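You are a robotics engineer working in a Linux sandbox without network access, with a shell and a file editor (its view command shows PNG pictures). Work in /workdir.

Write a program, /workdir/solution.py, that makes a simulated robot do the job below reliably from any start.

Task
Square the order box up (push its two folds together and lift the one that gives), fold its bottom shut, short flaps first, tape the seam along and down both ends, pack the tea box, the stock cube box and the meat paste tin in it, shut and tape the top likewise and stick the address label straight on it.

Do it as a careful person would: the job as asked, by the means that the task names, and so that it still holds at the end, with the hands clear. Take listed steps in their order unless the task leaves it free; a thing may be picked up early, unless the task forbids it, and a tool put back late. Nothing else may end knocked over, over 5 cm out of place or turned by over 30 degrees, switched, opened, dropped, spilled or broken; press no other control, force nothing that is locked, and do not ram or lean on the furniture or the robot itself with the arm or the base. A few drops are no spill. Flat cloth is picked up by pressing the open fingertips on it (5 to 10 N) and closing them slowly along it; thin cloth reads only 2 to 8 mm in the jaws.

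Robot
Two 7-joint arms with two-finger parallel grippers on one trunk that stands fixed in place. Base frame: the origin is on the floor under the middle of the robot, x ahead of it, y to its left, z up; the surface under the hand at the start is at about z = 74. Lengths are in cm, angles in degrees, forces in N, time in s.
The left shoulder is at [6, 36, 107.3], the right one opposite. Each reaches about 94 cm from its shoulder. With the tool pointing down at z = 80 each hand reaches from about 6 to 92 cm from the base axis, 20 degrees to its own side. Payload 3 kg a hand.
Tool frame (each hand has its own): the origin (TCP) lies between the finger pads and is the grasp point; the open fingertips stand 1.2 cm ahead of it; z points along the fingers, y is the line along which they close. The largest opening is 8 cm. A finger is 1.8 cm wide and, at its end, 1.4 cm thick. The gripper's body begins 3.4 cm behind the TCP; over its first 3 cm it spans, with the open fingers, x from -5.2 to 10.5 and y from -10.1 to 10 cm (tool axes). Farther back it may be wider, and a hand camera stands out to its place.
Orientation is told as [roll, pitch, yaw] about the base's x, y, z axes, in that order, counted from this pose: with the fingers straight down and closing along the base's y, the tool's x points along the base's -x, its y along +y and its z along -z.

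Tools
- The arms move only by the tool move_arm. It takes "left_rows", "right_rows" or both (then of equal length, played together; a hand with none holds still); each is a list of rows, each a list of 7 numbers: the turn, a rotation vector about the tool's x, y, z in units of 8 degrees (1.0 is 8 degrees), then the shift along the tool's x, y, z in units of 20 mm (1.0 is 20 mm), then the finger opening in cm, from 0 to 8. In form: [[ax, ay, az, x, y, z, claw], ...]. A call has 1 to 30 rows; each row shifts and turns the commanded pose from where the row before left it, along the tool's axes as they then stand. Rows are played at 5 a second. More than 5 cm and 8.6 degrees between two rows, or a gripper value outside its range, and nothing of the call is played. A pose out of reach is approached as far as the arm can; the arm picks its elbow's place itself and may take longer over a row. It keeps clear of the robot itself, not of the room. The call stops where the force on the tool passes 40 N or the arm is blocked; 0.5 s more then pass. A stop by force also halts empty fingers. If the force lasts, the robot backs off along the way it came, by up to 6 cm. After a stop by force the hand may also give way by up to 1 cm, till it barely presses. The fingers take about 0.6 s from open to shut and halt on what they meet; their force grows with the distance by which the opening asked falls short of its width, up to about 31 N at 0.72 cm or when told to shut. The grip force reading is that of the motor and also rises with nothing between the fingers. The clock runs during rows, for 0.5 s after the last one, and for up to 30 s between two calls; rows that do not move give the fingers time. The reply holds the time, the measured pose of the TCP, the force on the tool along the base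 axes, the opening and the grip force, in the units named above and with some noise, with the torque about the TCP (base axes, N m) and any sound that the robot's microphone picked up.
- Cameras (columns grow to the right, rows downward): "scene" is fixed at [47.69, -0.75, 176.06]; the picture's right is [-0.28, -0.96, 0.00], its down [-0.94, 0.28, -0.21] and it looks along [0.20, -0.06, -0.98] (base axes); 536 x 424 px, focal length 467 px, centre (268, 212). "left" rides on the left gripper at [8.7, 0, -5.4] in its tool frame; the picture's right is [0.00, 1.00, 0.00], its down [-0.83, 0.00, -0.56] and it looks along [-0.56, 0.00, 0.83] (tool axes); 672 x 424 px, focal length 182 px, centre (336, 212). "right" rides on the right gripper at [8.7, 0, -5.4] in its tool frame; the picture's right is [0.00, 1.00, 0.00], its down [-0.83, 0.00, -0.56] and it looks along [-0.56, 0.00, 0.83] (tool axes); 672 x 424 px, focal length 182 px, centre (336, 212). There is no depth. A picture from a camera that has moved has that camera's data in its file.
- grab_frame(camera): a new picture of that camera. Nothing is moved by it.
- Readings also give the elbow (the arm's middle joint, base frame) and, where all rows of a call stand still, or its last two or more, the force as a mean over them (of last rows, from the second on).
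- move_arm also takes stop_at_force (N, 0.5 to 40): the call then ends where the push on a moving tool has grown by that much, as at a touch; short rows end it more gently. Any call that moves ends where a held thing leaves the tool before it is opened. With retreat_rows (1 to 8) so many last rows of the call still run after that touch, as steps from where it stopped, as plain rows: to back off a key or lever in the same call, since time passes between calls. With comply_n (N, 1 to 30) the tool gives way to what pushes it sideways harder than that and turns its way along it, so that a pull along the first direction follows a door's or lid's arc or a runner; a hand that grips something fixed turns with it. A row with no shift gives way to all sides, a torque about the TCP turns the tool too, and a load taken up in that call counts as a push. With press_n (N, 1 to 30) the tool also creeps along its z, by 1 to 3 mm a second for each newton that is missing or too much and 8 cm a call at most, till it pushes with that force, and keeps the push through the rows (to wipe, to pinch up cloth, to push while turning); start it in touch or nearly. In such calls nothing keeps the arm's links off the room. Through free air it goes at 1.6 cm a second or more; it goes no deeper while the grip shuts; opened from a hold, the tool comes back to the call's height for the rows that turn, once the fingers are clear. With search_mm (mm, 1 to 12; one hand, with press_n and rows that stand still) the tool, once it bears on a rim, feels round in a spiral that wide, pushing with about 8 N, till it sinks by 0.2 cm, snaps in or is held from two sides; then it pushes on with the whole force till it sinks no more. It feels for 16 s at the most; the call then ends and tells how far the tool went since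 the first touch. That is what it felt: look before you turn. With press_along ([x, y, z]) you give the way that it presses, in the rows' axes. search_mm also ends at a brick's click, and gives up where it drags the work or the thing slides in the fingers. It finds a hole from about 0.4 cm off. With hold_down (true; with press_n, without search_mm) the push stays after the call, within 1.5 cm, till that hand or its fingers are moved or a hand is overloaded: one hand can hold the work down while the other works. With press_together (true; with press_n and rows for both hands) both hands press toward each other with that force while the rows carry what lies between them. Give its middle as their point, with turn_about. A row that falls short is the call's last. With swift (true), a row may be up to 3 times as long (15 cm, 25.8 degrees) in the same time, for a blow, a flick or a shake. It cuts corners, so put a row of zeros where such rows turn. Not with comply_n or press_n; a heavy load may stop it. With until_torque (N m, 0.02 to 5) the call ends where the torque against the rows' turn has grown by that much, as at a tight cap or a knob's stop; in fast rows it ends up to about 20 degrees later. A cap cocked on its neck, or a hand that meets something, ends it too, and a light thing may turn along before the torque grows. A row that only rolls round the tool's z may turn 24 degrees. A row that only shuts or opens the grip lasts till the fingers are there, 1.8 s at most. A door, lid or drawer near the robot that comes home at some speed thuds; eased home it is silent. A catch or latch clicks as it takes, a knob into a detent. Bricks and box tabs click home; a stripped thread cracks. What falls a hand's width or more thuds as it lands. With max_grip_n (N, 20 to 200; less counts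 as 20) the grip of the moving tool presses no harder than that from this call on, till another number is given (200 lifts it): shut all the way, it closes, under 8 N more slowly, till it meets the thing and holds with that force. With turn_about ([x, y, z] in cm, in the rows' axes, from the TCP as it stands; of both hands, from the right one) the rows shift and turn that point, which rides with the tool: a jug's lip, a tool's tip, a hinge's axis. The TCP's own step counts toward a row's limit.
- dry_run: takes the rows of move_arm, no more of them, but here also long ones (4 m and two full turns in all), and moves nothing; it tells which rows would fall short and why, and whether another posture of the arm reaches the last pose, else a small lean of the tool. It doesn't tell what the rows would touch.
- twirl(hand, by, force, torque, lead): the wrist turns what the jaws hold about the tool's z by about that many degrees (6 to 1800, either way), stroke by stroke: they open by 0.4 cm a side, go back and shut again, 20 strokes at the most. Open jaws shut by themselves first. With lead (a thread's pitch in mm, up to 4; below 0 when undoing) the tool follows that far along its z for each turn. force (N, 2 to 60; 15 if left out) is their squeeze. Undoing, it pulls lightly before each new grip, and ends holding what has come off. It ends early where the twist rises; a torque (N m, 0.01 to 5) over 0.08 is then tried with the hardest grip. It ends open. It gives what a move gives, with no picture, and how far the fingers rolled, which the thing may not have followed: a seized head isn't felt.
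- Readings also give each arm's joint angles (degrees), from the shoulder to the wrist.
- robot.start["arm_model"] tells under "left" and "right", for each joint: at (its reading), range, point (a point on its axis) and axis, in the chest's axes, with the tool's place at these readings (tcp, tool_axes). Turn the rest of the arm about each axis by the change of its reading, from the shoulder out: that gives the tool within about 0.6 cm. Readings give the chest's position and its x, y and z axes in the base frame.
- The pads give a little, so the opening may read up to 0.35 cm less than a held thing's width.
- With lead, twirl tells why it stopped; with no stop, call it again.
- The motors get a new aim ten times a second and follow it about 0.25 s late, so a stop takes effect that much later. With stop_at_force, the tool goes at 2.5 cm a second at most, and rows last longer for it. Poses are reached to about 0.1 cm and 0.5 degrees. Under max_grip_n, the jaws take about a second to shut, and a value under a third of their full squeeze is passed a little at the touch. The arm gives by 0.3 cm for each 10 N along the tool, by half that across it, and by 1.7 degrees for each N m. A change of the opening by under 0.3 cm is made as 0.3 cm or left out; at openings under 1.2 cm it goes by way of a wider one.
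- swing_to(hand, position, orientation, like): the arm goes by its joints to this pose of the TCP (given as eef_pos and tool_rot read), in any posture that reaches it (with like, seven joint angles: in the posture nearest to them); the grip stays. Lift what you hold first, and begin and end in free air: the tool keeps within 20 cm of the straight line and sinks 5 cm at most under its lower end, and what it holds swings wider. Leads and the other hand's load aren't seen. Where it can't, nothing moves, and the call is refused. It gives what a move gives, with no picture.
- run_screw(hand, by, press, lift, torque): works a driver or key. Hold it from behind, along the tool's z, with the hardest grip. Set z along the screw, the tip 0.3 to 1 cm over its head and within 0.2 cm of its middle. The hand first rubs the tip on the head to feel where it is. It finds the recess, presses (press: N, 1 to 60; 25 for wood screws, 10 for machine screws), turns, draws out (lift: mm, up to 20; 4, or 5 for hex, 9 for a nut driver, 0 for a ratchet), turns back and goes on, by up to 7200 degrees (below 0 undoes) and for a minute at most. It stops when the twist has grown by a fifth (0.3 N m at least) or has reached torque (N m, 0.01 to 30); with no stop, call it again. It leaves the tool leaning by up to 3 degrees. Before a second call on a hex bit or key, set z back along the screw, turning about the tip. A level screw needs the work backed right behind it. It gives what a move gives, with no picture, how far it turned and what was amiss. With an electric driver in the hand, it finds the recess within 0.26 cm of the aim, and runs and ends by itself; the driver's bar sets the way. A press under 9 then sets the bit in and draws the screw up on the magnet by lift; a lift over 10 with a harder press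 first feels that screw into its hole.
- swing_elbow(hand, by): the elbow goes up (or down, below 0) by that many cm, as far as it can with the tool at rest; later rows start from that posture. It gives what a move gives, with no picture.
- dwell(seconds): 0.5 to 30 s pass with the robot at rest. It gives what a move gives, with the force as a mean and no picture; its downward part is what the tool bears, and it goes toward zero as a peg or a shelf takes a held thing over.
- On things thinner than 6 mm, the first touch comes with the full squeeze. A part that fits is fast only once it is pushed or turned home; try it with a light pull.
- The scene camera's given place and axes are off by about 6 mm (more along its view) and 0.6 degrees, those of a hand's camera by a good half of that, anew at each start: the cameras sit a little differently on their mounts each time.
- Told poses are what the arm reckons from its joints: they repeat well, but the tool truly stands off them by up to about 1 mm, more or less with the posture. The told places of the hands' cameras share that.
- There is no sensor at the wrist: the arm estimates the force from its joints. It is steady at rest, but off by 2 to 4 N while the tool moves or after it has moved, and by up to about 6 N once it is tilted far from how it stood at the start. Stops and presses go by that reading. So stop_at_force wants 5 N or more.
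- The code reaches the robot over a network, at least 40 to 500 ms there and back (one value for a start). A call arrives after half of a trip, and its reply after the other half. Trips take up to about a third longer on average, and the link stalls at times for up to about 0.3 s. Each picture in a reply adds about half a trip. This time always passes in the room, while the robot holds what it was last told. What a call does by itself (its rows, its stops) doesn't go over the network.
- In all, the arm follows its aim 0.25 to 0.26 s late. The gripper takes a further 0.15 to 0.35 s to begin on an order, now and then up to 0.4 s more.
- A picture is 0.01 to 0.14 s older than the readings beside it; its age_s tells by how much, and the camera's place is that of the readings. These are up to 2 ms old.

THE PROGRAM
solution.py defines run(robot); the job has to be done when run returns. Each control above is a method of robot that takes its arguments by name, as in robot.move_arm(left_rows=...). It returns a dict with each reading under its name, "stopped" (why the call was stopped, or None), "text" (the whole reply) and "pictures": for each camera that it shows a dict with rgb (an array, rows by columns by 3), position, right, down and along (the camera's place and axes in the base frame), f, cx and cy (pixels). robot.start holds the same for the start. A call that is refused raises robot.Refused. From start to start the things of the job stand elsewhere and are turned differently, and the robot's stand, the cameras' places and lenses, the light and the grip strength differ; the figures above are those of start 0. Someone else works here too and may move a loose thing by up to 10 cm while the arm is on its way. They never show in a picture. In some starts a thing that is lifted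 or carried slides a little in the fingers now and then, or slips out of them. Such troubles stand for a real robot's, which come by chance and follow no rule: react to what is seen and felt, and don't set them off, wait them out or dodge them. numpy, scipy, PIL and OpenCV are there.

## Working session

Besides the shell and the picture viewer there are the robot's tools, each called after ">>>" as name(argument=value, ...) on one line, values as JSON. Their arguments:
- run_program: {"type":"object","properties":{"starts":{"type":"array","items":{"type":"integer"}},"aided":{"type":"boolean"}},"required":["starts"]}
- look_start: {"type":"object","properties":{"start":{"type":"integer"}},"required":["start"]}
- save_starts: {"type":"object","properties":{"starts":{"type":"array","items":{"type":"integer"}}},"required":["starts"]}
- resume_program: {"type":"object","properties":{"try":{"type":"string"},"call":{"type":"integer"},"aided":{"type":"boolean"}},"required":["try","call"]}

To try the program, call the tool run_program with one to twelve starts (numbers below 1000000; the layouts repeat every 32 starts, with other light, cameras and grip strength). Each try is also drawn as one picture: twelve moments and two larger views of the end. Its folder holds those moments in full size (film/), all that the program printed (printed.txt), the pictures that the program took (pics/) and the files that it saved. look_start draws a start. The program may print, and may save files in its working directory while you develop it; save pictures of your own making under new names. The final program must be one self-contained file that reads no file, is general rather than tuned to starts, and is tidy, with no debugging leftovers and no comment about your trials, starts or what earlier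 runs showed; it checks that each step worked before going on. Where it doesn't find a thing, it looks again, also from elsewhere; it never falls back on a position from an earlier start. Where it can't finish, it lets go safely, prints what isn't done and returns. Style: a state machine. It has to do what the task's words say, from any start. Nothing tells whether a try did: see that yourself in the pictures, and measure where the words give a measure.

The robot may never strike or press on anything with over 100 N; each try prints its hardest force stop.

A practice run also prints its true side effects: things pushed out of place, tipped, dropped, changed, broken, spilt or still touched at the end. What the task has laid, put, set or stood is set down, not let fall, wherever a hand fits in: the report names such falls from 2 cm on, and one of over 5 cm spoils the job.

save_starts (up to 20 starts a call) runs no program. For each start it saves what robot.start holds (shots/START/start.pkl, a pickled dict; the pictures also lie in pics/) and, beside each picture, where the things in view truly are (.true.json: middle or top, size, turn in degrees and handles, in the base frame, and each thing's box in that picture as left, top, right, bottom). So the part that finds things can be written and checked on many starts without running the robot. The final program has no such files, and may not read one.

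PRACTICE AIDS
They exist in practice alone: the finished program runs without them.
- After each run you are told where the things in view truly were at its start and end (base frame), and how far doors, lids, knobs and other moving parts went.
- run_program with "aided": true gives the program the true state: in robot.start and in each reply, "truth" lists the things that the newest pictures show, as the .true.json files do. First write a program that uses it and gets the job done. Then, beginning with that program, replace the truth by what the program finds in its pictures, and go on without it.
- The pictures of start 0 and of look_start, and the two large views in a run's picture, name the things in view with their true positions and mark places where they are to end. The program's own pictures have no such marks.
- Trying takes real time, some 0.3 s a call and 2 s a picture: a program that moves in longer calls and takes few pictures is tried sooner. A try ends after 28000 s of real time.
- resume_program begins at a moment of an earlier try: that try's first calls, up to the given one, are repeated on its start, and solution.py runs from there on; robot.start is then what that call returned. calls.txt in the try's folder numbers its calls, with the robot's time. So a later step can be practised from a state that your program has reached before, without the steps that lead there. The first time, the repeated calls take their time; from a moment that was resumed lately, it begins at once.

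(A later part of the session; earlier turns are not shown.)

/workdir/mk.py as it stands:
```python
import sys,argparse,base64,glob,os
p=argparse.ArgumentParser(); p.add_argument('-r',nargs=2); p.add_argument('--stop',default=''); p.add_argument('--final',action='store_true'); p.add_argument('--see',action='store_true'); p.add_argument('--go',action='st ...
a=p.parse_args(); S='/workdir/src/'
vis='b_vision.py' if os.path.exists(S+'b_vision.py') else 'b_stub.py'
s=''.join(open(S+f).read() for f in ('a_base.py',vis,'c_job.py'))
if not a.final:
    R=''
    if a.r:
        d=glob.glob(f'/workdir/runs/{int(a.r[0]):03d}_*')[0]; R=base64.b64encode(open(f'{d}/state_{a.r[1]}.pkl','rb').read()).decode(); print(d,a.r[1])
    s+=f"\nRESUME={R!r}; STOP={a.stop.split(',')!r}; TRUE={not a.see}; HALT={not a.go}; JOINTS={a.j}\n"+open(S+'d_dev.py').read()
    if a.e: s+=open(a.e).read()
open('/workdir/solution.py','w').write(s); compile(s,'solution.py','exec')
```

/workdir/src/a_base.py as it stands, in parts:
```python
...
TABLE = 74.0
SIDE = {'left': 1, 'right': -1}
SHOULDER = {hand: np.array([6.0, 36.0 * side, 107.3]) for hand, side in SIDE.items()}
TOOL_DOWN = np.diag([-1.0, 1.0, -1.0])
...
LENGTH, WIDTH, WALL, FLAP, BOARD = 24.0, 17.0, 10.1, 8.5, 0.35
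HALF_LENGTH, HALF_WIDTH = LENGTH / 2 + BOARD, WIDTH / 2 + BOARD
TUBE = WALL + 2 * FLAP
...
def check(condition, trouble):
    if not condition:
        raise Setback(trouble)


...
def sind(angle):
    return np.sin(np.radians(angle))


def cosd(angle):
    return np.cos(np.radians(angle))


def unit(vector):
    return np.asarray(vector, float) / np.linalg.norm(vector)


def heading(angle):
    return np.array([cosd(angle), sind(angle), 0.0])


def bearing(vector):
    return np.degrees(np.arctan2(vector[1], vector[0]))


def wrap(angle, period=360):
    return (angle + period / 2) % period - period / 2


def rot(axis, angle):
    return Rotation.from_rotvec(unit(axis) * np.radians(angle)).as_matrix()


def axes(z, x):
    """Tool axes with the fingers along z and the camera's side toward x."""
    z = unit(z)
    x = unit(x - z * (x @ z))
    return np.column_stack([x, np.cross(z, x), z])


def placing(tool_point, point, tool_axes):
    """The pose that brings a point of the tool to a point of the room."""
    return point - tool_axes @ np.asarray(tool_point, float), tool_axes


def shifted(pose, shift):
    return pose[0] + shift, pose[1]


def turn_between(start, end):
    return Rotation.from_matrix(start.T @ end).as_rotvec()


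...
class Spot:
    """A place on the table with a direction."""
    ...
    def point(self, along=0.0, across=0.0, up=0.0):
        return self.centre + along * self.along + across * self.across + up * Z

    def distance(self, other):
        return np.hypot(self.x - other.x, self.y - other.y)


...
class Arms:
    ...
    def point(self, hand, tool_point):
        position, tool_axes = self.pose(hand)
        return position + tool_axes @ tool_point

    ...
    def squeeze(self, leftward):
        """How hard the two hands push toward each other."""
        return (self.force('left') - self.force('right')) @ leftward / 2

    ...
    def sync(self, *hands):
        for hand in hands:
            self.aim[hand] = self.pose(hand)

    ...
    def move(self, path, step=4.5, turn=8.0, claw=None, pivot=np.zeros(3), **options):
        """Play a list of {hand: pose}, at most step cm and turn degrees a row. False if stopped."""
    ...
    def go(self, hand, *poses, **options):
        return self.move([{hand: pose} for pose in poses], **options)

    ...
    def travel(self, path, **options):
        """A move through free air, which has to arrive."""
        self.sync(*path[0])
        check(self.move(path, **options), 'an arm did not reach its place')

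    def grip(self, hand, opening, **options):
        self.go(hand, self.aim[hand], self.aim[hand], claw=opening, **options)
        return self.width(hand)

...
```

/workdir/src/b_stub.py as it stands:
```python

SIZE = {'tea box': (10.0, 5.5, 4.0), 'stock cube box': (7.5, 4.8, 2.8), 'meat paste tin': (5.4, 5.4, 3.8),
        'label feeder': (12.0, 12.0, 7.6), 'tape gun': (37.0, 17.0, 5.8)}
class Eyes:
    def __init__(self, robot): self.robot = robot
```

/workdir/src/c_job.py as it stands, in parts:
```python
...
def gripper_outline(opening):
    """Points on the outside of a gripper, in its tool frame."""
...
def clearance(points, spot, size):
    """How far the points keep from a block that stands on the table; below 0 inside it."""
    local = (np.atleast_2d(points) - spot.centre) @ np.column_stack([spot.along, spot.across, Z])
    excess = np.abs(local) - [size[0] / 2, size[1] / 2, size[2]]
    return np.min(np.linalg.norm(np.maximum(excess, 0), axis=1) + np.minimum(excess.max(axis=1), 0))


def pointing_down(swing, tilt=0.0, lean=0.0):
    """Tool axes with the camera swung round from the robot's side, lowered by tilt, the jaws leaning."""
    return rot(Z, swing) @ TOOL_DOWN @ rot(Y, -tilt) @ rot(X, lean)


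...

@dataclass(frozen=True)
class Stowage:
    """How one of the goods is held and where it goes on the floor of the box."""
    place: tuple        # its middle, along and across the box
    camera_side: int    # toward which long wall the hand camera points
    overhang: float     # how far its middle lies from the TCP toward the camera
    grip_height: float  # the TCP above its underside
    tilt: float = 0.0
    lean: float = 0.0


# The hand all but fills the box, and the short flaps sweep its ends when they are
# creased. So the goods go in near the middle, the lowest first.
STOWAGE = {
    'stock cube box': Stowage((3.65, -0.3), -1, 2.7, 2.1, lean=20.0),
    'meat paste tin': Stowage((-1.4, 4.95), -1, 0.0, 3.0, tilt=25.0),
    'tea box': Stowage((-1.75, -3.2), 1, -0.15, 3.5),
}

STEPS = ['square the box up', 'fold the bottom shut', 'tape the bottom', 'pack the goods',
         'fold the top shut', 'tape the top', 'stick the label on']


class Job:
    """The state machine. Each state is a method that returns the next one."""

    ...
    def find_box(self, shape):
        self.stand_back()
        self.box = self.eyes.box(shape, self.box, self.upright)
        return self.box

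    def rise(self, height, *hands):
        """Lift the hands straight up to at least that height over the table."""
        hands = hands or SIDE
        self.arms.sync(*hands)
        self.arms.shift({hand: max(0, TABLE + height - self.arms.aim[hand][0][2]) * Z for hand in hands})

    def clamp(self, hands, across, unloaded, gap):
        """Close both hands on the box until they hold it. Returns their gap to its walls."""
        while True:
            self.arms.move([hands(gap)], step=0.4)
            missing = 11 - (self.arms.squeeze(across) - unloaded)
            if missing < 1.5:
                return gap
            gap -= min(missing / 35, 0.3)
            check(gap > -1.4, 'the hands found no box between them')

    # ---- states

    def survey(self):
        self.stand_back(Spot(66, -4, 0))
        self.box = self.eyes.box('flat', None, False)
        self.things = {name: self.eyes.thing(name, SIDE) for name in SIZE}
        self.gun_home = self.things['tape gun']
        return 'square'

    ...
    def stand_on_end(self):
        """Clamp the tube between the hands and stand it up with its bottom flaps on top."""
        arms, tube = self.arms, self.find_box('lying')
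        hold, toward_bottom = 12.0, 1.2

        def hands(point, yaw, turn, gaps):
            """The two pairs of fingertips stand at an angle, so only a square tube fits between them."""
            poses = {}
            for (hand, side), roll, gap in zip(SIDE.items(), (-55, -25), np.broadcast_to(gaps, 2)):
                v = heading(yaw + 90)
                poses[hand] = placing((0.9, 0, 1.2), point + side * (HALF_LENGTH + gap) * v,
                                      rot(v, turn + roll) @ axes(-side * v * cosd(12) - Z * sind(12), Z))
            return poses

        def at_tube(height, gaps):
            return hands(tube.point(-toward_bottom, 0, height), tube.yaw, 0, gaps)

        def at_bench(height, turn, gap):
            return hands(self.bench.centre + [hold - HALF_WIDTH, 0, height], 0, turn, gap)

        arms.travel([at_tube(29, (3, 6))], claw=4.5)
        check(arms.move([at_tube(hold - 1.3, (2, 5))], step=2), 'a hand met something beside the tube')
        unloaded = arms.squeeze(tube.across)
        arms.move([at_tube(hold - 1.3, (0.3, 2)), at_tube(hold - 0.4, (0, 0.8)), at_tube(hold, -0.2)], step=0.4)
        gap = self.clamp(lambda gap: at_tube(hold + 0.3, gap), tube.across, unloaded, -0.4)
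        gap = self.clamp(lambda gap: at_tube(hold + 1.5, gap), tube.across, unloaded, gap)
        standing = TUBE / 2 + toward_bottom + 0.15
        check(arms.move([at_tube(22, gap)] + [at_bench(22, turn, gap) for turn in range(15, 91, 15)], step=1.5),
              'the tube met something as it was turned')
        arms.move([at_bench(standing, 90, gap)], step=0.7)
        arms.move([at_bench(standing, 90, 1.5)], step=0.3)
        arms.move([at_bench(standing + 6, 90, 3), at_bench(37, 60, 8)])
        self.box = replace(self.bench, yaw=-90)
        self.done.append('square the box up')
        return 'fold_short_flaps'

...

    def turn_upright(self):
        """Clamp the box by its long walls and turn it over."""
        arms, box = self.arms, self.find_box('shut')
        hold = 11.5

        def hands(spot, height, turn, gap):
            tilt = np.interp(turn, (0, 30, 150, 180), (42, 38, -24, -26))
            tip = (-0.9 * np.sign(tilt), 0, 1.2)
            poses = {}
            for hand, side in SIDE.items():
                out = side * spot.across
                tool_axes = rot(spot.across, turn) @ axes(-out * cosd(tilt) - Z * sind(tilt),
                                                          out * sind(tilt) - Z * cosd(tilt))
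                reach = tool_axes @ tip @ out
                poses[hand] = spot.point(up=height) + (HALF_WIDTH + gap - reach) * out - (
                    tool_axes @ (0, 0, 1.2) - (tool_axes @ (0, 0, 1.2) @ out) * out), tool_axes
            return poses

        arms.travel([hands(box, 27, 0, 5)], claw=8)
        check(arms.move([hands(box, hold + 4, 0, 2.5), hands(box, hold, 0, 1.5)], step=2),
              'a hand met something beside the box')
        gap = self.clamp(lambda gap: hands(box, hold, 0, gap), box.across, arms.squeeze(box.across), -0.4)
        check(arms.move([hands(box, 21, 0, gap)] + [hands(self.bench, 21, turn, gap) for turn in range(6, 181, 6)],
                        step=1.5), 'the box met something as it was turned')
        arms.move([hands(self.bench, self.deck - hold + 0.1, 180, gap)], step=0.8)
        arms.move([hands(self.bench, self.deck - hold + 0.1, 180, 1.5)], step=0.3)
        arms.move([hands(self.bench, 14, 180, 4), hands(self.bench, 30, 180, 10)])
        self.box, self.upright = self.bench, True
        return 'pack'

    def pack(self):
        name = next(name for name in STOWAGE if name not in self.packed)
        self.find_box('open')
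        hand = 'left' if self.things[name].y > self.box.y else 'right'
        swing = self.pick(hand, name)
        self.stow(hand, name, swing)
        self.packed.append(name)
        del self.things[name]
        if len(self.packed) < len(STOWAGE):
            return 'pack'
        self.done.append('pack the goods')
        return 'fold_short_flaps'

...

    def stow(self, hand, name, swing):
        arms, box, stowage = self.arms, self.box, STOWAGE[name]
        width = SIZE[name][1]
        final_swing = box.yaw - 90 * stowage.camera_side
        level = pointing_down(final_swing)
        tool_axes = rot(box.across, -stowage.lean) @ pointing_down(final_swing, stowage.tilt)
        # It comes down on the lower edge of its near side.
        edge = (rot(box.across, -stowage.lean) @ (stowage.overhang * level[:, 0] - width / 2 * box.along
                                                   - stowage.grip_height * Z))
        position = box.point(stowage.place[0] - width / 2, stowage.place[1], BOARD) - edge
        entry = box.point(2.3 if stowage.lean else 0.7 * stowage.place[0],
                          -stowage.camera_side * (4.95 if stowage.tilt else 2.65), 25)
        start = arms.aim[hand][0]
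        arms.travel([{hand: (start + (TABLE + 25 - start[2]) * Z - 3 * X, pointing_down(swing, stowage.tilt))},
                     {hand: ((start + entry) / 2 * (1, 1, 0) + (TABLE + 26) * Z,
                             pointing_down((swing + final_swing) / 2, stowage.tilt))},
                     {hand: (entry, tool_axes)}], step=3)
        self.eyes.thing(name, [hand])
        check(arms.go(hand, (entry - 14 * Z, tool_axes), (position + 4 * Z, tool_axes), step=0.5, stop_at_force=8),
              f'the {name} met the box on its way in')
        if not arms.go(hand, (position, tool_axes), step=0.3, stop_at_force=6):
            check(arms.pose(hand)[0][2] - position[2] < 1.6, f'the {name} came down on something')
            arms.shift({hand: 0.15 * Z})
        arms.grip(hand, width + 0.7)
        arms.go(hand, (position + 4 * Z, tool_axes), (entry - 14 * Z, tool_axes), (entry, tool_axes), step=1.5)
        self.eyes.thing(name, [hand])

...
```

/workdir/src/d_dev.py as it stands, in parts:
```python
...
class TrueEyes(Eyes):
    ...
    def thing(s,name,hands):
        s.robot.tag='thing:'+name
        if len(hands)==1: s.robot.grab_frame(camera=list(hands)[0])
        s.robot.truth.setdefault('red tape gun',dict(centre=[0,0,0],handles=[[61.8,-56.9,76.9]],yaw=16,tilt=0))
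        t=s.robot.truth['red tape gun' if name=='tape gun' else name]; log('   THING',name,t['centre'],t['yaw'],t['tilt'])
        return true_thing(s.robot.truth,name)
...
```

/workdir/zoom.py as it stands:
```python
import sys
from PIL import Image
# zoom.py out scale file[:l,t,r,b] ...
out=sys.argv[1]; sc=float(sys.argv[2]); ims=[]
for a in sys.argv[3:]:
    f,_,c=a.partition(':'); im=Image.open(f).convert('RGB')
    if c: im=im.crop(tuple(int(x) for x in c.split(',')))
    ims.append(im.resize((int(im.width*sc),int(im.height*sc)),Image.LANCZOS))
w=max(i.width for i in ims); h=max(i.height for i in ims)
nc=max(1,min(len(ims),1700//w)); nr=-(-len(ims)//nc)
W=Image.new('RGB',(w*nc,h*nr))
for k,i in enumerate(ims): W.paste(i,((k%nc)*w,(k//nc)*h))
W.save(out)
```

```bash
cd /workdir
python - <<'EOF'
s=open('src/c_job.py').read()
# clamp helpers
a=s.index("    def clamp(self, hands"); b=s.index("    # ---- states")
s=s[:a]+'''    def tighten(self, clamp, unloaded):
        """Close both hands on the box until they hold it."""
        while True:
            self.arms.move([clamp.poses()], step=0.4)
            missing = 11 - (self.arms.squeeze(clamp.spot.across) - unloaded)
            if missing < 1.5:
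                return clamp
            clamp = clamp.but(gap=clamp.gap - min(missing / 35, 0.3))
            check(clamp.gap > -1.4, 'the hands found no box between them')

    def quarter_turn(self, clamp, unloaded, spot, height):
        """Lift the box, turn its near side up, set it down and let go. Returns the open clamp."""
        arms = self.arms
        turning = [clamp.but(spot=spot, height=22, turn=turn) for turn in range(15, 91, 15)]
        check(arms.move([held.poses() for held in [clamp.but(height=22)] + turning], step=1.5),
              'the box met something as it was turned')
        check(arms.squeeze(spot.across) - unloaded > 3, 'the box slipped from the hands')
        clamp = turning[-1].but(height=height + 0.1)
        arms.move([clamp.but(height=height + 3).poses()], step=1.5)
        arms.move([clamp.poses()], step=0.4, stop_at_force=7)
        clamp = clamp.but(height=height + 0.2 + max(0, arms.point('left', Clamp.TIP)[2] - TABLE - height - 0.5), gap=2)
        arms.move([clamp.poses()], step=0.4)
        return clamp

    def let_go(self, clamp):
        self.arms.move([clamp.but(height=clamp.height + 6, gap=3).poses(), clamp.but(height=34, gap=8).poses()])

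'''+s[b:]
a=s.index("        hold, toward_bottom = 12.0, 1.2"); b=s.index("        self.box = replace(self.bench, yaw=-90)")
s=s[:a]+'''        hold, toward_bottom = 12.0, 1.2
        # The two pairs of fingertips stand at an angle, so only a square tube fits between them.
        clamp = Clamp(tube.moved(-toward_bottom), HALF_LENGTH, hold, rolls=(-55, -25))
        arms.travel([clamp.but(height=29).poses(3, 6)], claw=4.5)
        check(arms.move([clamp.but(height=hold - 1.3).poses(2, 5)], step=2), 'a hand met something beside the tube')
        unloaded = arms.squeeze(tube.across)
        arms.move([clamp.but(height=hold - 1.3).poses(0.3, 2), clamp.but(height=hold - 0.4).poses(0, 0.8),
                   clamp.poses(-0.2, -0.2)], step=0.4)
        clamp = self.tighten(clamp.but(height=hold + 0.3, gap=-0.4), unloaded)
        clamp = self.tighten(clamp.but(height=hold + 1.5), unloaded)
        spot = Spot(self.bench.x + hold - HALF_WIDTH, self.bench.y, 0)
        self.let_go(self.quarter_turn(clamp, unloaded, spot, TUBE / 2 + toward_bottom))
'''+s[b:]
a=s.index("    def turn_upright(self):"); b=s.index("    def pack(self):")
s=s[:a]+'''    def turn_upright(self):
        """Clamp the box by its long walls and turn it over, resting it on its end half way."""
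        arms, box = self.arms, self.find_box('shut')
        first_hold, last_hold, off_centre = 13.2, 9.0, 3.0
        clamp = Clamp(box.moved(-off_centre), HALF_WIDTH, first_hold, rolls=(-35, -35), gap=2)
        arms.travel([clamp.but(height=28, gap=5).poses()], claw=4.5)
        check(arms.move([clamp.poses()], step=2), 'a hand met something beside the box')
        unloaded = arms.squeeze(box.across)
        clamp = self.tighten(clamp.but(gap=-0.4), unloaded)
        clamp = self.quarter_turn(clamp, unloaded, self.bench, HALF_LENGTH + off_centre)

        clamp = clamp.but(spot=self.bench.moved(self.deck - first_hold - last_hold), height=HALF_LENGTH + off_centre,
                          rolls=(-90, -90))
        arms.travel([clamp.but(turn=turn).poses() for turn in (75, 0)], turn=8)
        unloaded = arms.squeeze(box.across)
        clamp = self.tighten(clamp.but(turn=0, gap=-0.4), unloaded)
        self.let_go(self.quarter_turn(clamp, unloaded, self.bench.moved(off_centre), last_hold))
        self.box, self.upright = self.bench, True
        return 'pack'

'''+s[b:]
a=s.index("@dataclass(frozen=True)\nclass Stowage")
s=s[:a]+'''@dataclass(frozen=True)
class Clamp:
    """Both hands' fingertips against opposite walls of the box. They slide if they lean much."""
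    spot: Spot      # under the point between the hands
    half: float     # from that point to the walls
    height: float
    rolls: tuple    # of the left and the right hand, from the camera pointing up
    gap: float = 0.0
    turn: float = 0.0

    TIP = np.array([0.9, 0.0, 1.2])
    LEAN = 12

    def but(self, **changes):
        return replace(self, **changes)

    def poses(self, *gaps):
        across, poses = self.spot.across, {}
        for (hand, side), roll, gap in zip(SIDE.items(), self.rolls, gaps or [self.gap] * 2):
            tool_axes = rot(across, roll + self.turn) @ axes(-side * across * cosd(self.LEAN) - Z * sind(self.LEAN), Z)
            poses[hand] = placing(self.TIP, self.spot.point(0, side * (self.half + gap), self.height), tool_axes)
        return poses


'''+s[a:]
open('src/c_job.py','w').write(s)
s=open('src/a_base.py').read()
s=s.replace('''    def distance(self, other):''','''    def moved(self, along=0.0, across=0.0):
        return Spot(*self.point(along, across)[:2], self.yaw)

    def distance(self, other):''')
open('src/a_base.py','w').write(s)
EOF
python mk.py -r 46 98 --stop pack -j
```

```text
/workdir/runs/046_start2 98
```

>>> resume_program(try="runs/046_start2", call=98, aided=true)

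```text
start 2: the program ran to its end; ended at 270 s after 20 calls; force stops 0; side effects: none; picture: runs/049_start2/film.png
truly, at the start (base frame, cm): order box middle [66.0, 3.9, 74.2], turned -78.0 degrees; tea box middle [62.3, 26.2, 76.0], turned -25.0 degrees; order box inside top [61.6, 3.0, 82.8], turned -78.0 degrees; stock cube box middle [71.2, -34.9, 75.4], turned -179.0 degrees; meat paste tin middle [55.9, -30.9, 75.9], turned -151.0 degrees; address label middle [80.3, 27.4, 81.5], turned -104.0 degrees; order box left wall middle [65.3, 7.3, 74.9], turned to 2.0 degrees (shut 90.0, open 0.0); order box left bottom flap middle [56.5, 5.5, 74.9], turned to 0.0 degrees (shut 90.0, open 0.0); order box left top flap middle [74.1, 9.1, 74.9], turned to 0.0 degrees (shut 90.0, open 0.0); order box back bottom flap middle [60.2, -14.7, 75.2], turned to 0.0 degrees (shut 90.0, open 0.0); order box right bottom flap middle [61.3, -18.0, 74.5], turned to -0.0 degrees (shut 90.0, open 0.0); label feeder middle [82.8, 26.7, 77.7], turned -104.0 degrees; order box back wall middle [69.4, -12.8, 75.2], turned to 178.0 degrees (shut 90.0, open 0.0); order box front bottom flap middle [56.8, 2.0, 74.2], turned to 0.0 degrees (shut 90.0, open 0.0); order box right wall middle [70.1, -16.2, 74.5], turned to 2.0 degrees (shut 90.0, open 0.0); order box front top flap middle [75.2, 5.7, 74.2], turned to 0.0 degrees (shut 90.0, open 0.0)
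truly, at the end (base frame, cm): order box middle [60.2, -14.8, 79.2], turned 166.0 degrees; tea box middle [62.3, 26.2, 76.0], turned -25.0 degrees; stock cube box middle [71.2, -34.9, 75.4], turned -179.0 degrees; meat paste tin middle [55.9, -30.9, 75.9], turned -151.0 degrees; address label middle [80.3, 27.4, 81.5], turned -104.0 degrees; order box back top flap middle [63.8, 2.1, 88.6], turned to 0.5 degrees (shut 90.0, open 0.0); order box front top flap middle [60.2, -14.8, 88.6], turned to 0.6 degrees (shut 90.0, open 0.0); order box left top flap middle [73.8, -9.3, 88.2], turned to 0.0 degrees (shut 90.0, open 0.0); order box back wall middle [63.8, 2.2, 79.2], turned to 92.2 degrees (shut 90.0, open 0.0); order box right top flap middle [50.2, -3.3, 88.2], turned to 0.0 degrees (shut 90.0, open 0.0); order box left wall middle [73.8, -9.3, 79.2], turned to 87.8 degrees (shut 90.0, open 0.0); order box back bottom flap middle [62.8, -2.0, 74.2], turned to 90.2 degrees (shut 90.0, open 0.0); order box front bottom flap middle [61.2, -10.6, 74.2], turned to 90.2 degrees (shut 90.0, open 0.0); order box right wall middle [50.2, -3.3, 79.2], turned to 87.8 degrees (shut 90.0, open 0.0); label feeder middle [82.8, 26.7, 77.7], turned -104.0 degrees; order box left bottom flap middle [69.6, -8.4, 74.6], turned to 89.9 degrees (shut 90.0, open 0.0)
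truly, parts that move: order box left wall turns from 90 (shut) to 0 (open) degrees: 2 at the start, 2 to 87.8 on the way, 87.8 at the end; order box left bottom flap turns from 90 (shut) to 0 (open) degrees: 0 at the start, 0 to 90 on the way, 89.9 at the end; order box left top flap turns from 90 (shut) to 0 (open) degrees: 0 at the start, 0 to 0 on the way, 0 at the end; order box back bottom flap turns from 90 (shut) to 0 (open) degrees: 0 at the start, 0 to 90.3 on the way, 90.2 at the end; order box right bottom flap turns from 90 (shut) to 0 (open) degrees: -0 at the start, -0 to 91 on the way, 91 at the end; order box back wall turns from 90 (shut) to 0 (open) degrees: 178 at the start, 92.2 to 178 on the way, 92.2 at the end; order box front bottom flap turns from 90 (shut) to 0 (open) degrees: 0 at the start, 0 to 90.2 on the way, 90.2 at the end; order box right wall turns from 90 (shut) to 0 (open) degrees: 2 at the start, 2 to 87.8 on the way, 87.8 at the end
```

```bash
cd /workdir && cat runs/049_start2/log.txt;  python zoom.py v/a.png 0.85 $(ls runs/049_start2/film/*.png | tail -6)
```

```text
== turn_upright call 98 t226
99 t230 l[48.8,15.4,38.9] F[0,-1,0] w8.00 q[14,-25,13,140,-4,46,30] r[48.7,-28.6,39.0] F[1,-3,1] w8.00 q[5,-33,6,148,0,45,10]  
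   BOX shut [62.6,-7.2,-9.4] bbf90 fbf90 lbf90 lw88 rbf91 ([60.8, -15.7, 87.6], -9.0, 90)
102 t234 l[62.4,8.2,27.5] F[2,1,1] w4.49 q[11,22,-2,115,88,79,8] r[57.4,-21.8,27.4] F[6,0,2] w4.49 q[14,6,-18,138,95,76,2]  
103 t237 l[61.8,5.3,12.8] F[2,0,0] w4.49 q[13,40,-1,109,93,77,-4] r[57.9,-18.9,12.7] F[5,1,4] w4.49 q[15,29,-16,132,106,82,-14]  
104 t238 l[61.6,3.4,12.8] F[1,8,2] w4.52 q[14,40,0,109,95,75,-4] r[58.2,-16.8,12.7] F[2,-7,4] w4.49 q[16,29,-14,131,108,80,-13]  
105 t239 l[61.6,3.4,12.8] F[3,7,1] w4.52 q[14,40,0,109,95,75,-4] r[58.2,-16.8,12.7] F[2,-8,4] w4.49 q[16,29,-14,131,108,80,-13]  
106 t240 l[61.7,3.4,12.7] F[3,9,1] w4.52 q[14,40,0,109,95,75,-4] r[58.3,-16.8,12.7] F[0,-9,5] w4.49 q[16,29,-14,131,108,80,-13]  
107 t244 l[63.6,3.7,21.7] F[3,10,-1] w4.49 q[12,42,-2,92,78,94,100] r[59.5,-16.4,21.7] F[3,-7,2] w4.49 q[13,24,-14,124,92,87,89]  
108 t245 l[63.6,3.8,18.0] F[3,10,-1] w4.49 q[12,46,-1,91,78,93,98] r[59.5,-16.4,18.0] F[3,-7,1] w4.49 q[13,29,-13,122,93,88,85]  
109 t248 l[63.7,3.8,15.4] F[2,2,0] w4.52 q[12,49,-1,90,78,92,96] r[59.5,-16.4,15.4] F[5,1,2] w4.49 q[12,32,-13,121,93,88,83] TOUCH 
110 t249 l[64.0,5.6,15.3] F[1,0,1] w4.49 q[10,49,-2,89,77,94,96] r[59.0,-18.2,15.1] F[5,3,2] w4.49 q[11,32,-13,122,92,90,82]  
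111 t254 l[61.9,6.1,15.3] F[1,1,1] w4.49 q[7,40,3,111,97,84,-61] r[56.8,-17.8,15.4] F[4,0,1] w4.49 q[15,26,-15,138,117,88,-72]  
112 t256 l[61.6,4.3,15.3] F[2,9,2] w4.49 q[8,40,4,111,99,82,-61] r[57.3,-15.9,15.5] F[1,-9,6] w4.56 q[16,27,-13,137,119,87,-72]  
113 t257 l[61.6,4.3,15.3] F[2,11,3] w4.49 q[8,40,4,111,99,82,-61] r[57.3,-15.9,15.4] F[2,-10,6] w4.56 q[16,27,-13,137,119,87,-72]  
114 t261 l[67.0,3.0,21.3] F[1,9,0] w4.56 q[12,40,1,93,81,81,47] r[63.0,-17.1,21.4] F[7,-7,2] w4.56 q[14,22,-13,124,98,76,36]  
115 t263 l[67.0,3.0,11.2] F[1,10,0] w4.56 q[11,52,2,88,81,80,40] r[63.0,-17.2,11.3] F[4,-9,0] w4.56 q[14,36,-13,119,102,78,27]  
116 t266 l[67.0,3.0,8.5] F[1,10,2] w4.56 q[12,56,1,86,82,80,39] r[63.0,-17.2,8.5] F[5,-10,1] w4.56 q[13,40,-12,117,103,79,25]  
117 t268 l[67.5,4.8,8.5] F[2,-1,0] w4.49 q[11,56,0,86,81,81,39] r[62.4,-19.0,8.7] F[4,2,-1] w4.49 q[11,40,-13,118,100,81,25]  
118 t270 l[68.7,10.8,33.4] F[2,-1,0] w4.49 q[7,30,-2,93,77,90,56] r[61.2,-24.9,33.4] F[5,2,1] w4.49 q[10,6,-19,127,85,80,48]  
== pack call 118 t270
END bbf90 fbf90 lbf90 lw88 rbf91 ([60.2, -14.8, 79.2], 166.0, 90)
```

View /workdir/v/a.png

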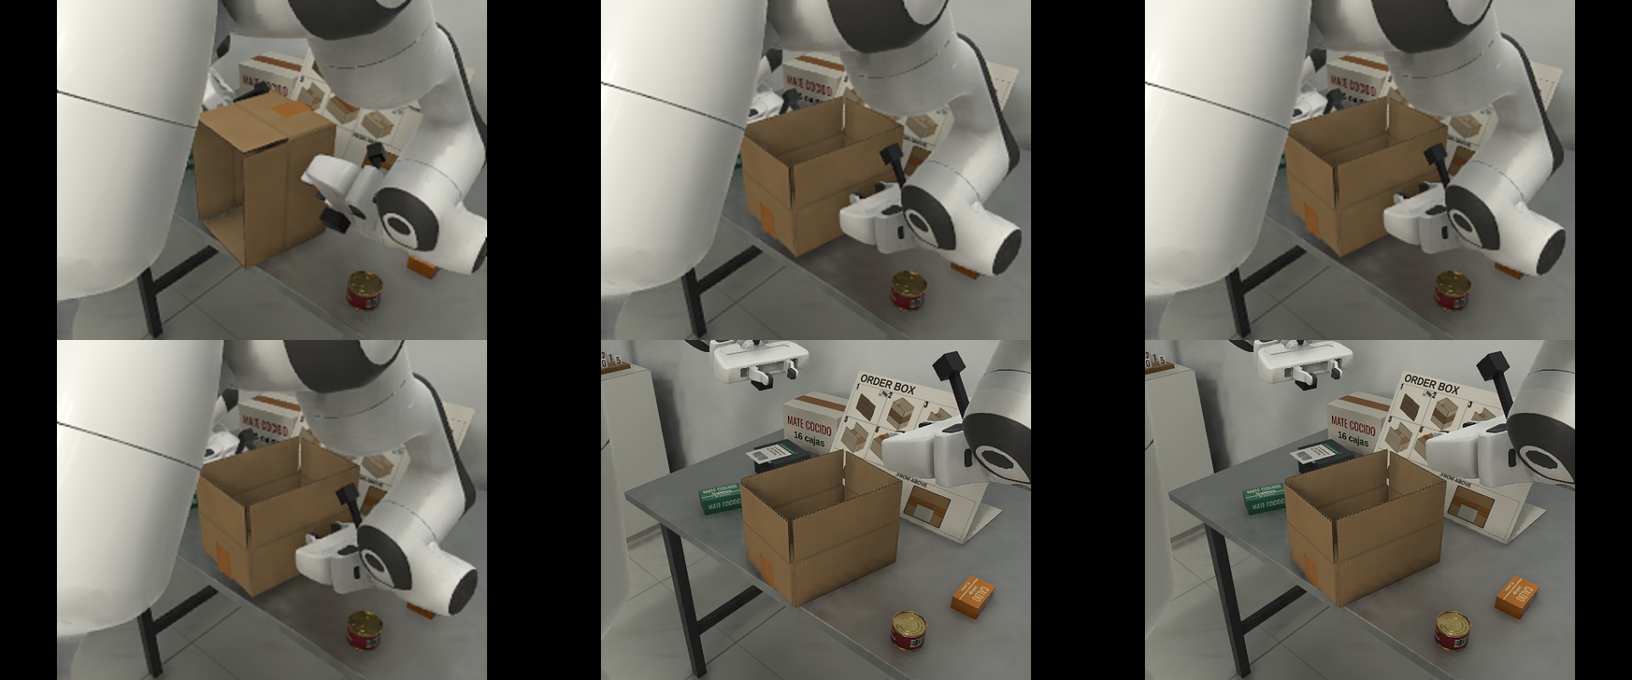

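```bash
cd /workdir && python - <<'EOF'
s=open('src/c_job.py').read()
a=s.index("        clamp = turning[-1].but(height=height + 0.1)"); b=s.index("    def let_go(")
s=s[:a]+'''        clamp = turning[-1].but(height=height + 0.1)
        arms.move([clamp.but(height=height + 3).poses()], step=1.5)
        arms.move([clamp.poses(), clamp.poses(), clamp.poses(2, 2)], step=0.4)
        return clamp.but(gap=2)

'''+s[b:]
a=s.index("    def pack(self):"); b=s.index("    def stow(self")
s=s[:a]+'''    def pack(self):
        name = next(name for name in STOWAGE if name not in self.packed)
        self.find_box('open')
        self.things[name] = self.eyes.thing(name, SIDE)
        hand = 'left' if self.things[name].y > self.box.y else 'right'
        if not self.grips(hand, name, self.things[name]):
            self.drag(hand, name)
            return 'pack'
        swing = self.pick(hand, name)
        self.stow(hand, name, swing)
        self.packed.append(name)
        del self.things[name]
        if len(self.packed) < len(STOWAGE):
            return 'pack'
        self.done.append('pack the goods')
        return 'fold_short_flaps'

    def room(self, points, name):
        """How far the points keep from the box and from all things but the one named."""
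        blocks = [(spot, SIZE[other]) for other, spot in self.things.items() if other != name]
        blocks.append((self.box, (2 * HALF_LENGTH, 2 * HALF_WIDTH, self.deck + FLAP)))
        return min(clearance(points, *block) for block in blocks)

    def grips(self, hand, name, spot, margin=0.4):
        """The ways to take one of the goods from that spot, the best first, as (swing, pose)."""
        stowage = STOWAGE[name]
        easy = bearing(spot.centre - SHOULDER[hand]) - 30 * SIDE[hand]
        outline = gripper_outline(min(8, SIZE[name][1] + 2.4))
        ways = []
        for turn in range(0, 360, 20 if stowage.tilt else 180):
            swing = easy + wrap(spot.yaw + turn - easy)
            tool_axes = pointing_down(swing, stowage.tilt)
            position = spot.point(up=stowage.grip_height) + stowage.overhang * heading(swing)
            room = min(self.room(position + outline @ tool_axes.T, name), spare_reach(hand, (position, tool_axes)))
            if room > margin and abs(swing - easy) < 125:
                ways.append((abs(swing - easy) / 100 - min(room, 2), swing, (position, tool_axes)))
        return [way[1:] for way in sorted(ways, key=lambda way: way[0])]

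    def drag(self, hand, name):
        """Slide one of the goods, with the fingertips on its top, to where the hand can take it."""
        arms, spot, size = self.arms, self.things[name], SIZE[name]
        corners = np.array([spot.point(a * size[0] / 2, b * size[1] / 2, 1) for a, b in product((-1, 0, 1), repeat=2)])
        tight = min(self.room(corners, name), 1) - 0.1

        def helps(shift):
            goal = Spot(spot.x + shift[0], spot.y + shift[1], spot.yaw)
            return (goal.x >= min(spot.x, self.box.x - 7) and self.grips(hand, name, goal, margin=1.5)
                    and all(self.room(corners + k * shift, name) > tight for k in (0.2, 0.4, 0.6, 0.8, 1)))

        shifts = sorted((np.array([dx, dy, 0.0]) for dx, dy in product(range(-16, 17, 2), repeat=2)), key=np.linalg.norm)
        shift = next(filter(helps, shifts), None)
        check(shift is not None, f'there is no room to take the {name}')
        ahead = bearing(spot.centre - SHOULDER[hand])
        top = spot.point(up=size[2]) + unit(shift) * 1.2 + spot.along * (unit(shift) @ spot.along) * (size[0] - size[1]) / 2
        poses = [placing((0.9, 0, 1.2), top, rot(heading(ahead + 90), -10) @ pointing_down(ahead - SIDE[hand] * turn))
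                 for turn in range(-30, 91, 15)]
        outline = gripper_outline(1)
        pose = max(poses, key=lambda pose: min(3, *(self.room(pose[0] + k * shift + outline @ pose[1].T, name)
                                                    for k in (0, 0.5, 1))))
        arms.travel([{hand: shifted(pose, 22 * Z - 8 * heading(ahead))}, {hand: shifted(pose, 2 * Z)}], claw=1)
        arms.go(hand, shifted(pose, -0.4 * Z), step=0.3, stop_at_force=6)
        arms.sync(hand)
        arms.shift({hand: shift}, step=0.6, press_n=7, press_along=(pose[1].T @ -Z).tolist())
        self.rise(24, hand)

    def pick(self, hand, name):
        arms, width = self.arms, SIZE[name][1]
        swing, pose = self.grips(hand, name, self.things[name])[0]
        arms.travel([{hand: (pose[0] + 26 * Z - 6 * X, pointing_down(swing / 2))}, {hand: shifted(pose, 11 * Z)}])
        self.things[name] = self.eyes.thing(name, [hand])
        ways = self.grips(hand, name, self.things[name], margin=0)
        check(ways, f'there is no room to take the {name}')
        swing, pose = min(ways, key=lambda way: np.linalg.norm(turn_between(pose[1], way[1][1])))
        arms.travel([{hand: shifted(pose, 4 * Z)}], claw=min(8, width + 2.4))
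        check(arms.go(hand, pose, step=0.5, stop_at_force=8), f'the hand came down on the {name}')
        check(abs(arms.grip(hand, 0, max_grip_n=20) - width + 0.1) < 0.4, f'the jaws missed the {name}')
        arms.go(hand, shifted(pose, 8 * Z), step=2)
        return swing

'''+s[b:]
s=s.replace('''def pointing_down(swing, tilt=0.0, lean=0.0):
    """Tool axes with the camera swung round from the robot's side, lowered by tilt, the jaws leaning."""
    return rot(Z, swing) @ TOOL_DOWN @ rot(Y, -tilt) @ rot(X, lean)
''','''def pointing_down(swing, tilt=0.0):
    """Tool axes with the camera swung round from the robot's side and lowered by tilt."""
    return rot(Z, swing) @ TOOL_DOWN @ rot(Y, -tilt)


def spare_reach(hand, pose):
    """How much farther the arm could stretch with the tool pointing about downward."""
    return 78.0 - np.linalg.norm((pose[0] - 20 * pose[1][:, 2] - SHOULDER[hand])[:2])
''')
open('src/c_job.py','w').write(s)
s=open('src/d_dev.py').read()
s=s.replace("        if len(hands)==1: s.robot.grab_frame(camera=list(hands)[0])\n","        if len(hands)==1: s.robot.grab_frame(camera=list(hands)[0])\n")
open('src/d_dev.py','w').write(s)
EOF
python mk.py -r 49 118 --stop label
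```

```text
/workdir/runs/049_start2 118
```

>>> resume_program(try="runs/049_start2", call=118, aided=true)

```text
start 2: the program ran to its end; ended at 309 s after 21 calls; force stops 0; side effects: order cubes is still touched; order box right top is still touched; picture: runs/050_start2/film.png
truly, at the start (base frame, cm): order box middle [66.0, 3.9, 74.2], turned -78.0 degrees; tea box middle [62.3, 26.2, 76.0], turned -25.0 degrees; order box inside top [61.6, 3.0, 82.8], turned -78.0 degrees; stock cube box middle [71.2, -34.9, 75.4], turned -179.0 degrees; meat paste tin middle [55.9, -30.9, 75.9], turned -151.0 degrees; address label middle [80.3, 27.4, 81.5], turned -104.0 degrees; order box left wall middle [65.3, 7.3, 74.9], turned to 2.0 degrees (shut 90.0, open 0.0); order box left bottom flap middle [56.5, 5.5, 74.9], turned to 0.0 degrees (shut 90.0, open 0.0); order box left top flap middle [74.1, 9.1, 74.9], turned to 0.0 degrees (shut 90.0, open 0.0); order box back bottom flap middle [60.2, -14.7, 75.2], turned to 0.0 degrees (shut 90.0, open 0.0); order box right bottom flap middle [61.3, -18.0, 74.5], turned to -0.0 degrees (shut 90.0, open 0.0); label feeder middle [82.8, 26.7, 77.7], turned -104.0 degrees; order box back wall middle [69.4, -12.8, 75.2], turned to 178.0 degrees (shut 90.0, open 0.0); order box front bottom flap middle [56.8, 2.0, 74.2], turned to 0.0 degrees (shut 90.0, open 0.0); order box right wall middle [70.1, -16.2, 74.5], turned to 2.0 degrees (shut 90.0, open 0.0); order box front top flap middle [75.2, 5.7, 74.2], turned to 0.0 degrees (shut 90.0, open 0.0)
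truly, at the end (base frame, cm): order box middle [60.2, -14.8, 79.2], turned 166.0 degrees; tea box middle [62.3, 26.2, 76.0], turned -25.0 degrees; order box inside top [62.3, -6.4, 74.8], turned 166.0 degrees; stock cube box middle [65.6, -6.9, 81.1], turned -105.0 degrees; meat paste tin middle [55.9, -30.9, 75.9], turned -151.0 degrees; address label middle [80.3, 27.4, 81.5], turned -104.0 degrees; order box back wall middle [63.9, 2.2, 79.2], turned to 92.2 degrees (shut 90.0, open 0.0); order box back bottom flap middle [62.8, -2.0, 74.2], turned to 90.2 degrees (shut 90.0, open 0.0); order box left bottom flap middle [69.6, -8.4, 74.6], turned to 89.9 degrees (shut 90.0, open 0.0); order box back top flap middle [63.8, 2.1, 88.6], turned to 0.5 degrees (shut 90.0, open 0.0); order box left wall middle [73.8, -9.3, 79.2], turned to 87.8 degrees (shut 90.0, open 0.0); order box front bottom flap middle [61.2, -10.6, 74.2], turned to 90.2 degrees (shut 90.0, open 0.0); order box left top flap middle [73.9, -9.3, 88.2], turned to -1.0 degrees (shut 90.0, open 0.0); order box right bottom flap middle [54.4, -4.2, 74.6], turned to 89.9 degrees (shut 90.0, open 0.0); order box front top flap middle [60.2, -14.8, 88.6], turned to 0.6 degrees (shut 90.0, open 0.0); order box right wall middle [50.2, -3.3, 79.2], turned to 87.8 degrees (shut 90.0, open 0.0)
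truly, parts that move: order box left wall turns from 90 (shut) to 0 (open) degrees: 2 at the start, 2 to 87.8 on the way, 87.8 at the end; order box left bottom flap turns from 90 (shut) to 0 (open) degrees: 0 at the start, 0 to 90 on the way, 89.9 at the end; order box left top flap turns from 90 (shut) to 0 (open) degrees: 0 at the start, -1 to 0 on the way, -1 at the end; order box back bottom flap turns from 90 (shut) to 0 (open) degrees: 0 at the start, 0 to 90.3 on the way, 90.2 at the end; order box right bottom flap turns from 90 (shut) to 0 (open) degrees: -0 at the start, -0 to 91 on the way, 89.9 at the end; order box back wall turns from 90 (shut) to 0 (open) degrees: 178 at the start, 92.2 to 178 on the way, 92.2 at the end; order box front bottom flap turns from 90 (shut) to 0 (open) degrees: 0 at the start, 0 to 90.2 on the way, 90.2 at the end; order box right wall turns from 90 (shut) to 0 (open) degrees: 2 at the start, 2 to 87.8 on the way, 87.8 at the end
SETBACK pack the stock cube box came down on something
```

```bash
cd /workdir && cat runs/050_start2/log.txt
```

```text
== pack call 118 t270
119 t274 l[49.0,15.6,39.0] F[2,0,0] w8.00 r[48.9,-28.2,38.9] F[2,-2,1] w8.00  
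   BOX open [62.0,-6.3,-14.3] bbf90 fbf90 lbf90 lw88 rbf90 ([60.2, -14.8, 79.2], 166.0, 90)
   THING stock cube box [71.2, -34.9, 75.4] -179.0 0
122 t277 r[69.7,-33.5,6.1] F[0,-2,2] w0.97  
123 t279 r[69.7,-33.4,4.3] F[2,-1,2] w0.97 TOUCH 
124 t281 r[67.8,-31.5,4.3] F[3,-2,4] w0.94  
125 t282 r[67.7,-31.4,23.7] F[2,0,1] w0.97  
== pack call 125 t282
126 t284 l[49.1,15.7,38.9] F[1,0,0] w8.00 r[49.0,-28.3,38.8] F[4,-1,0] w8.00  
   BOX open [62.0,-6.3,-14.3] bbf90 fbf90 lbf90 lw88 rbf90 ([60.2, -14.8, 79.2], 166.0, 90)
   THING stock cube box [69.4, -33.3, 75.4] -179.0 0
129 t287 r[72.1,-33.3,13.1] F[0,-1,1] w8.00  
   THING stock cube box [69.4, -33.3, 75.4] -179.0 0
131 t288 r[72.0,-33.2,6.1] F[0,-2,2] w7.22  
132 t290 r[72.0,-33.2,2.1] F[2,-2,3] w7.22  
133 t292 r[72.1,-33.2,2.1] F[1,-2,3] w4.68  
134 t294 r[72.0,-33.2,10.1] F[1,0,0] w4.68  
135 t298 r[65.1,-4.4,25.1] F[1,-1,-1] w4.68  
   THING stock cube box [64.6, -7.0, 98.4] -104.0 20
137 t306 r[65.2,-4.4,10.0] F[1,-2,0] w4.68  
138 t308 r[65.5,-4.6,7.4] F[2,-1,0] w4.68  the right forearm leant on something, up to 10 N
139 t309 r[66.1,-4.3,7.8] F[2,-1,-1] w4.68 q[34,39,-7,108,-28,20,-20] stopped in row 5 (right hand): the arm was blocked (forearm on something outside); the commanded pose is now the measured one the right forearm leant on something, up to 46 N | hardest press of base, trunk or arm so far: 45 N
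SETBACK the stock cube box came down on something
END bbf90 fbf90 lbf90 lw88 rbf90 ([60.2, -14.8, 79.2], 166.0, 90)
```

```bash
cd /workdir && python zoom.py v/a.png 1.3 $(ls runs/050_start2/film/*.png | tail -3) $(ls runs/050_start2/pics/*right.png | tail -1)
```

```text
(no output)
```

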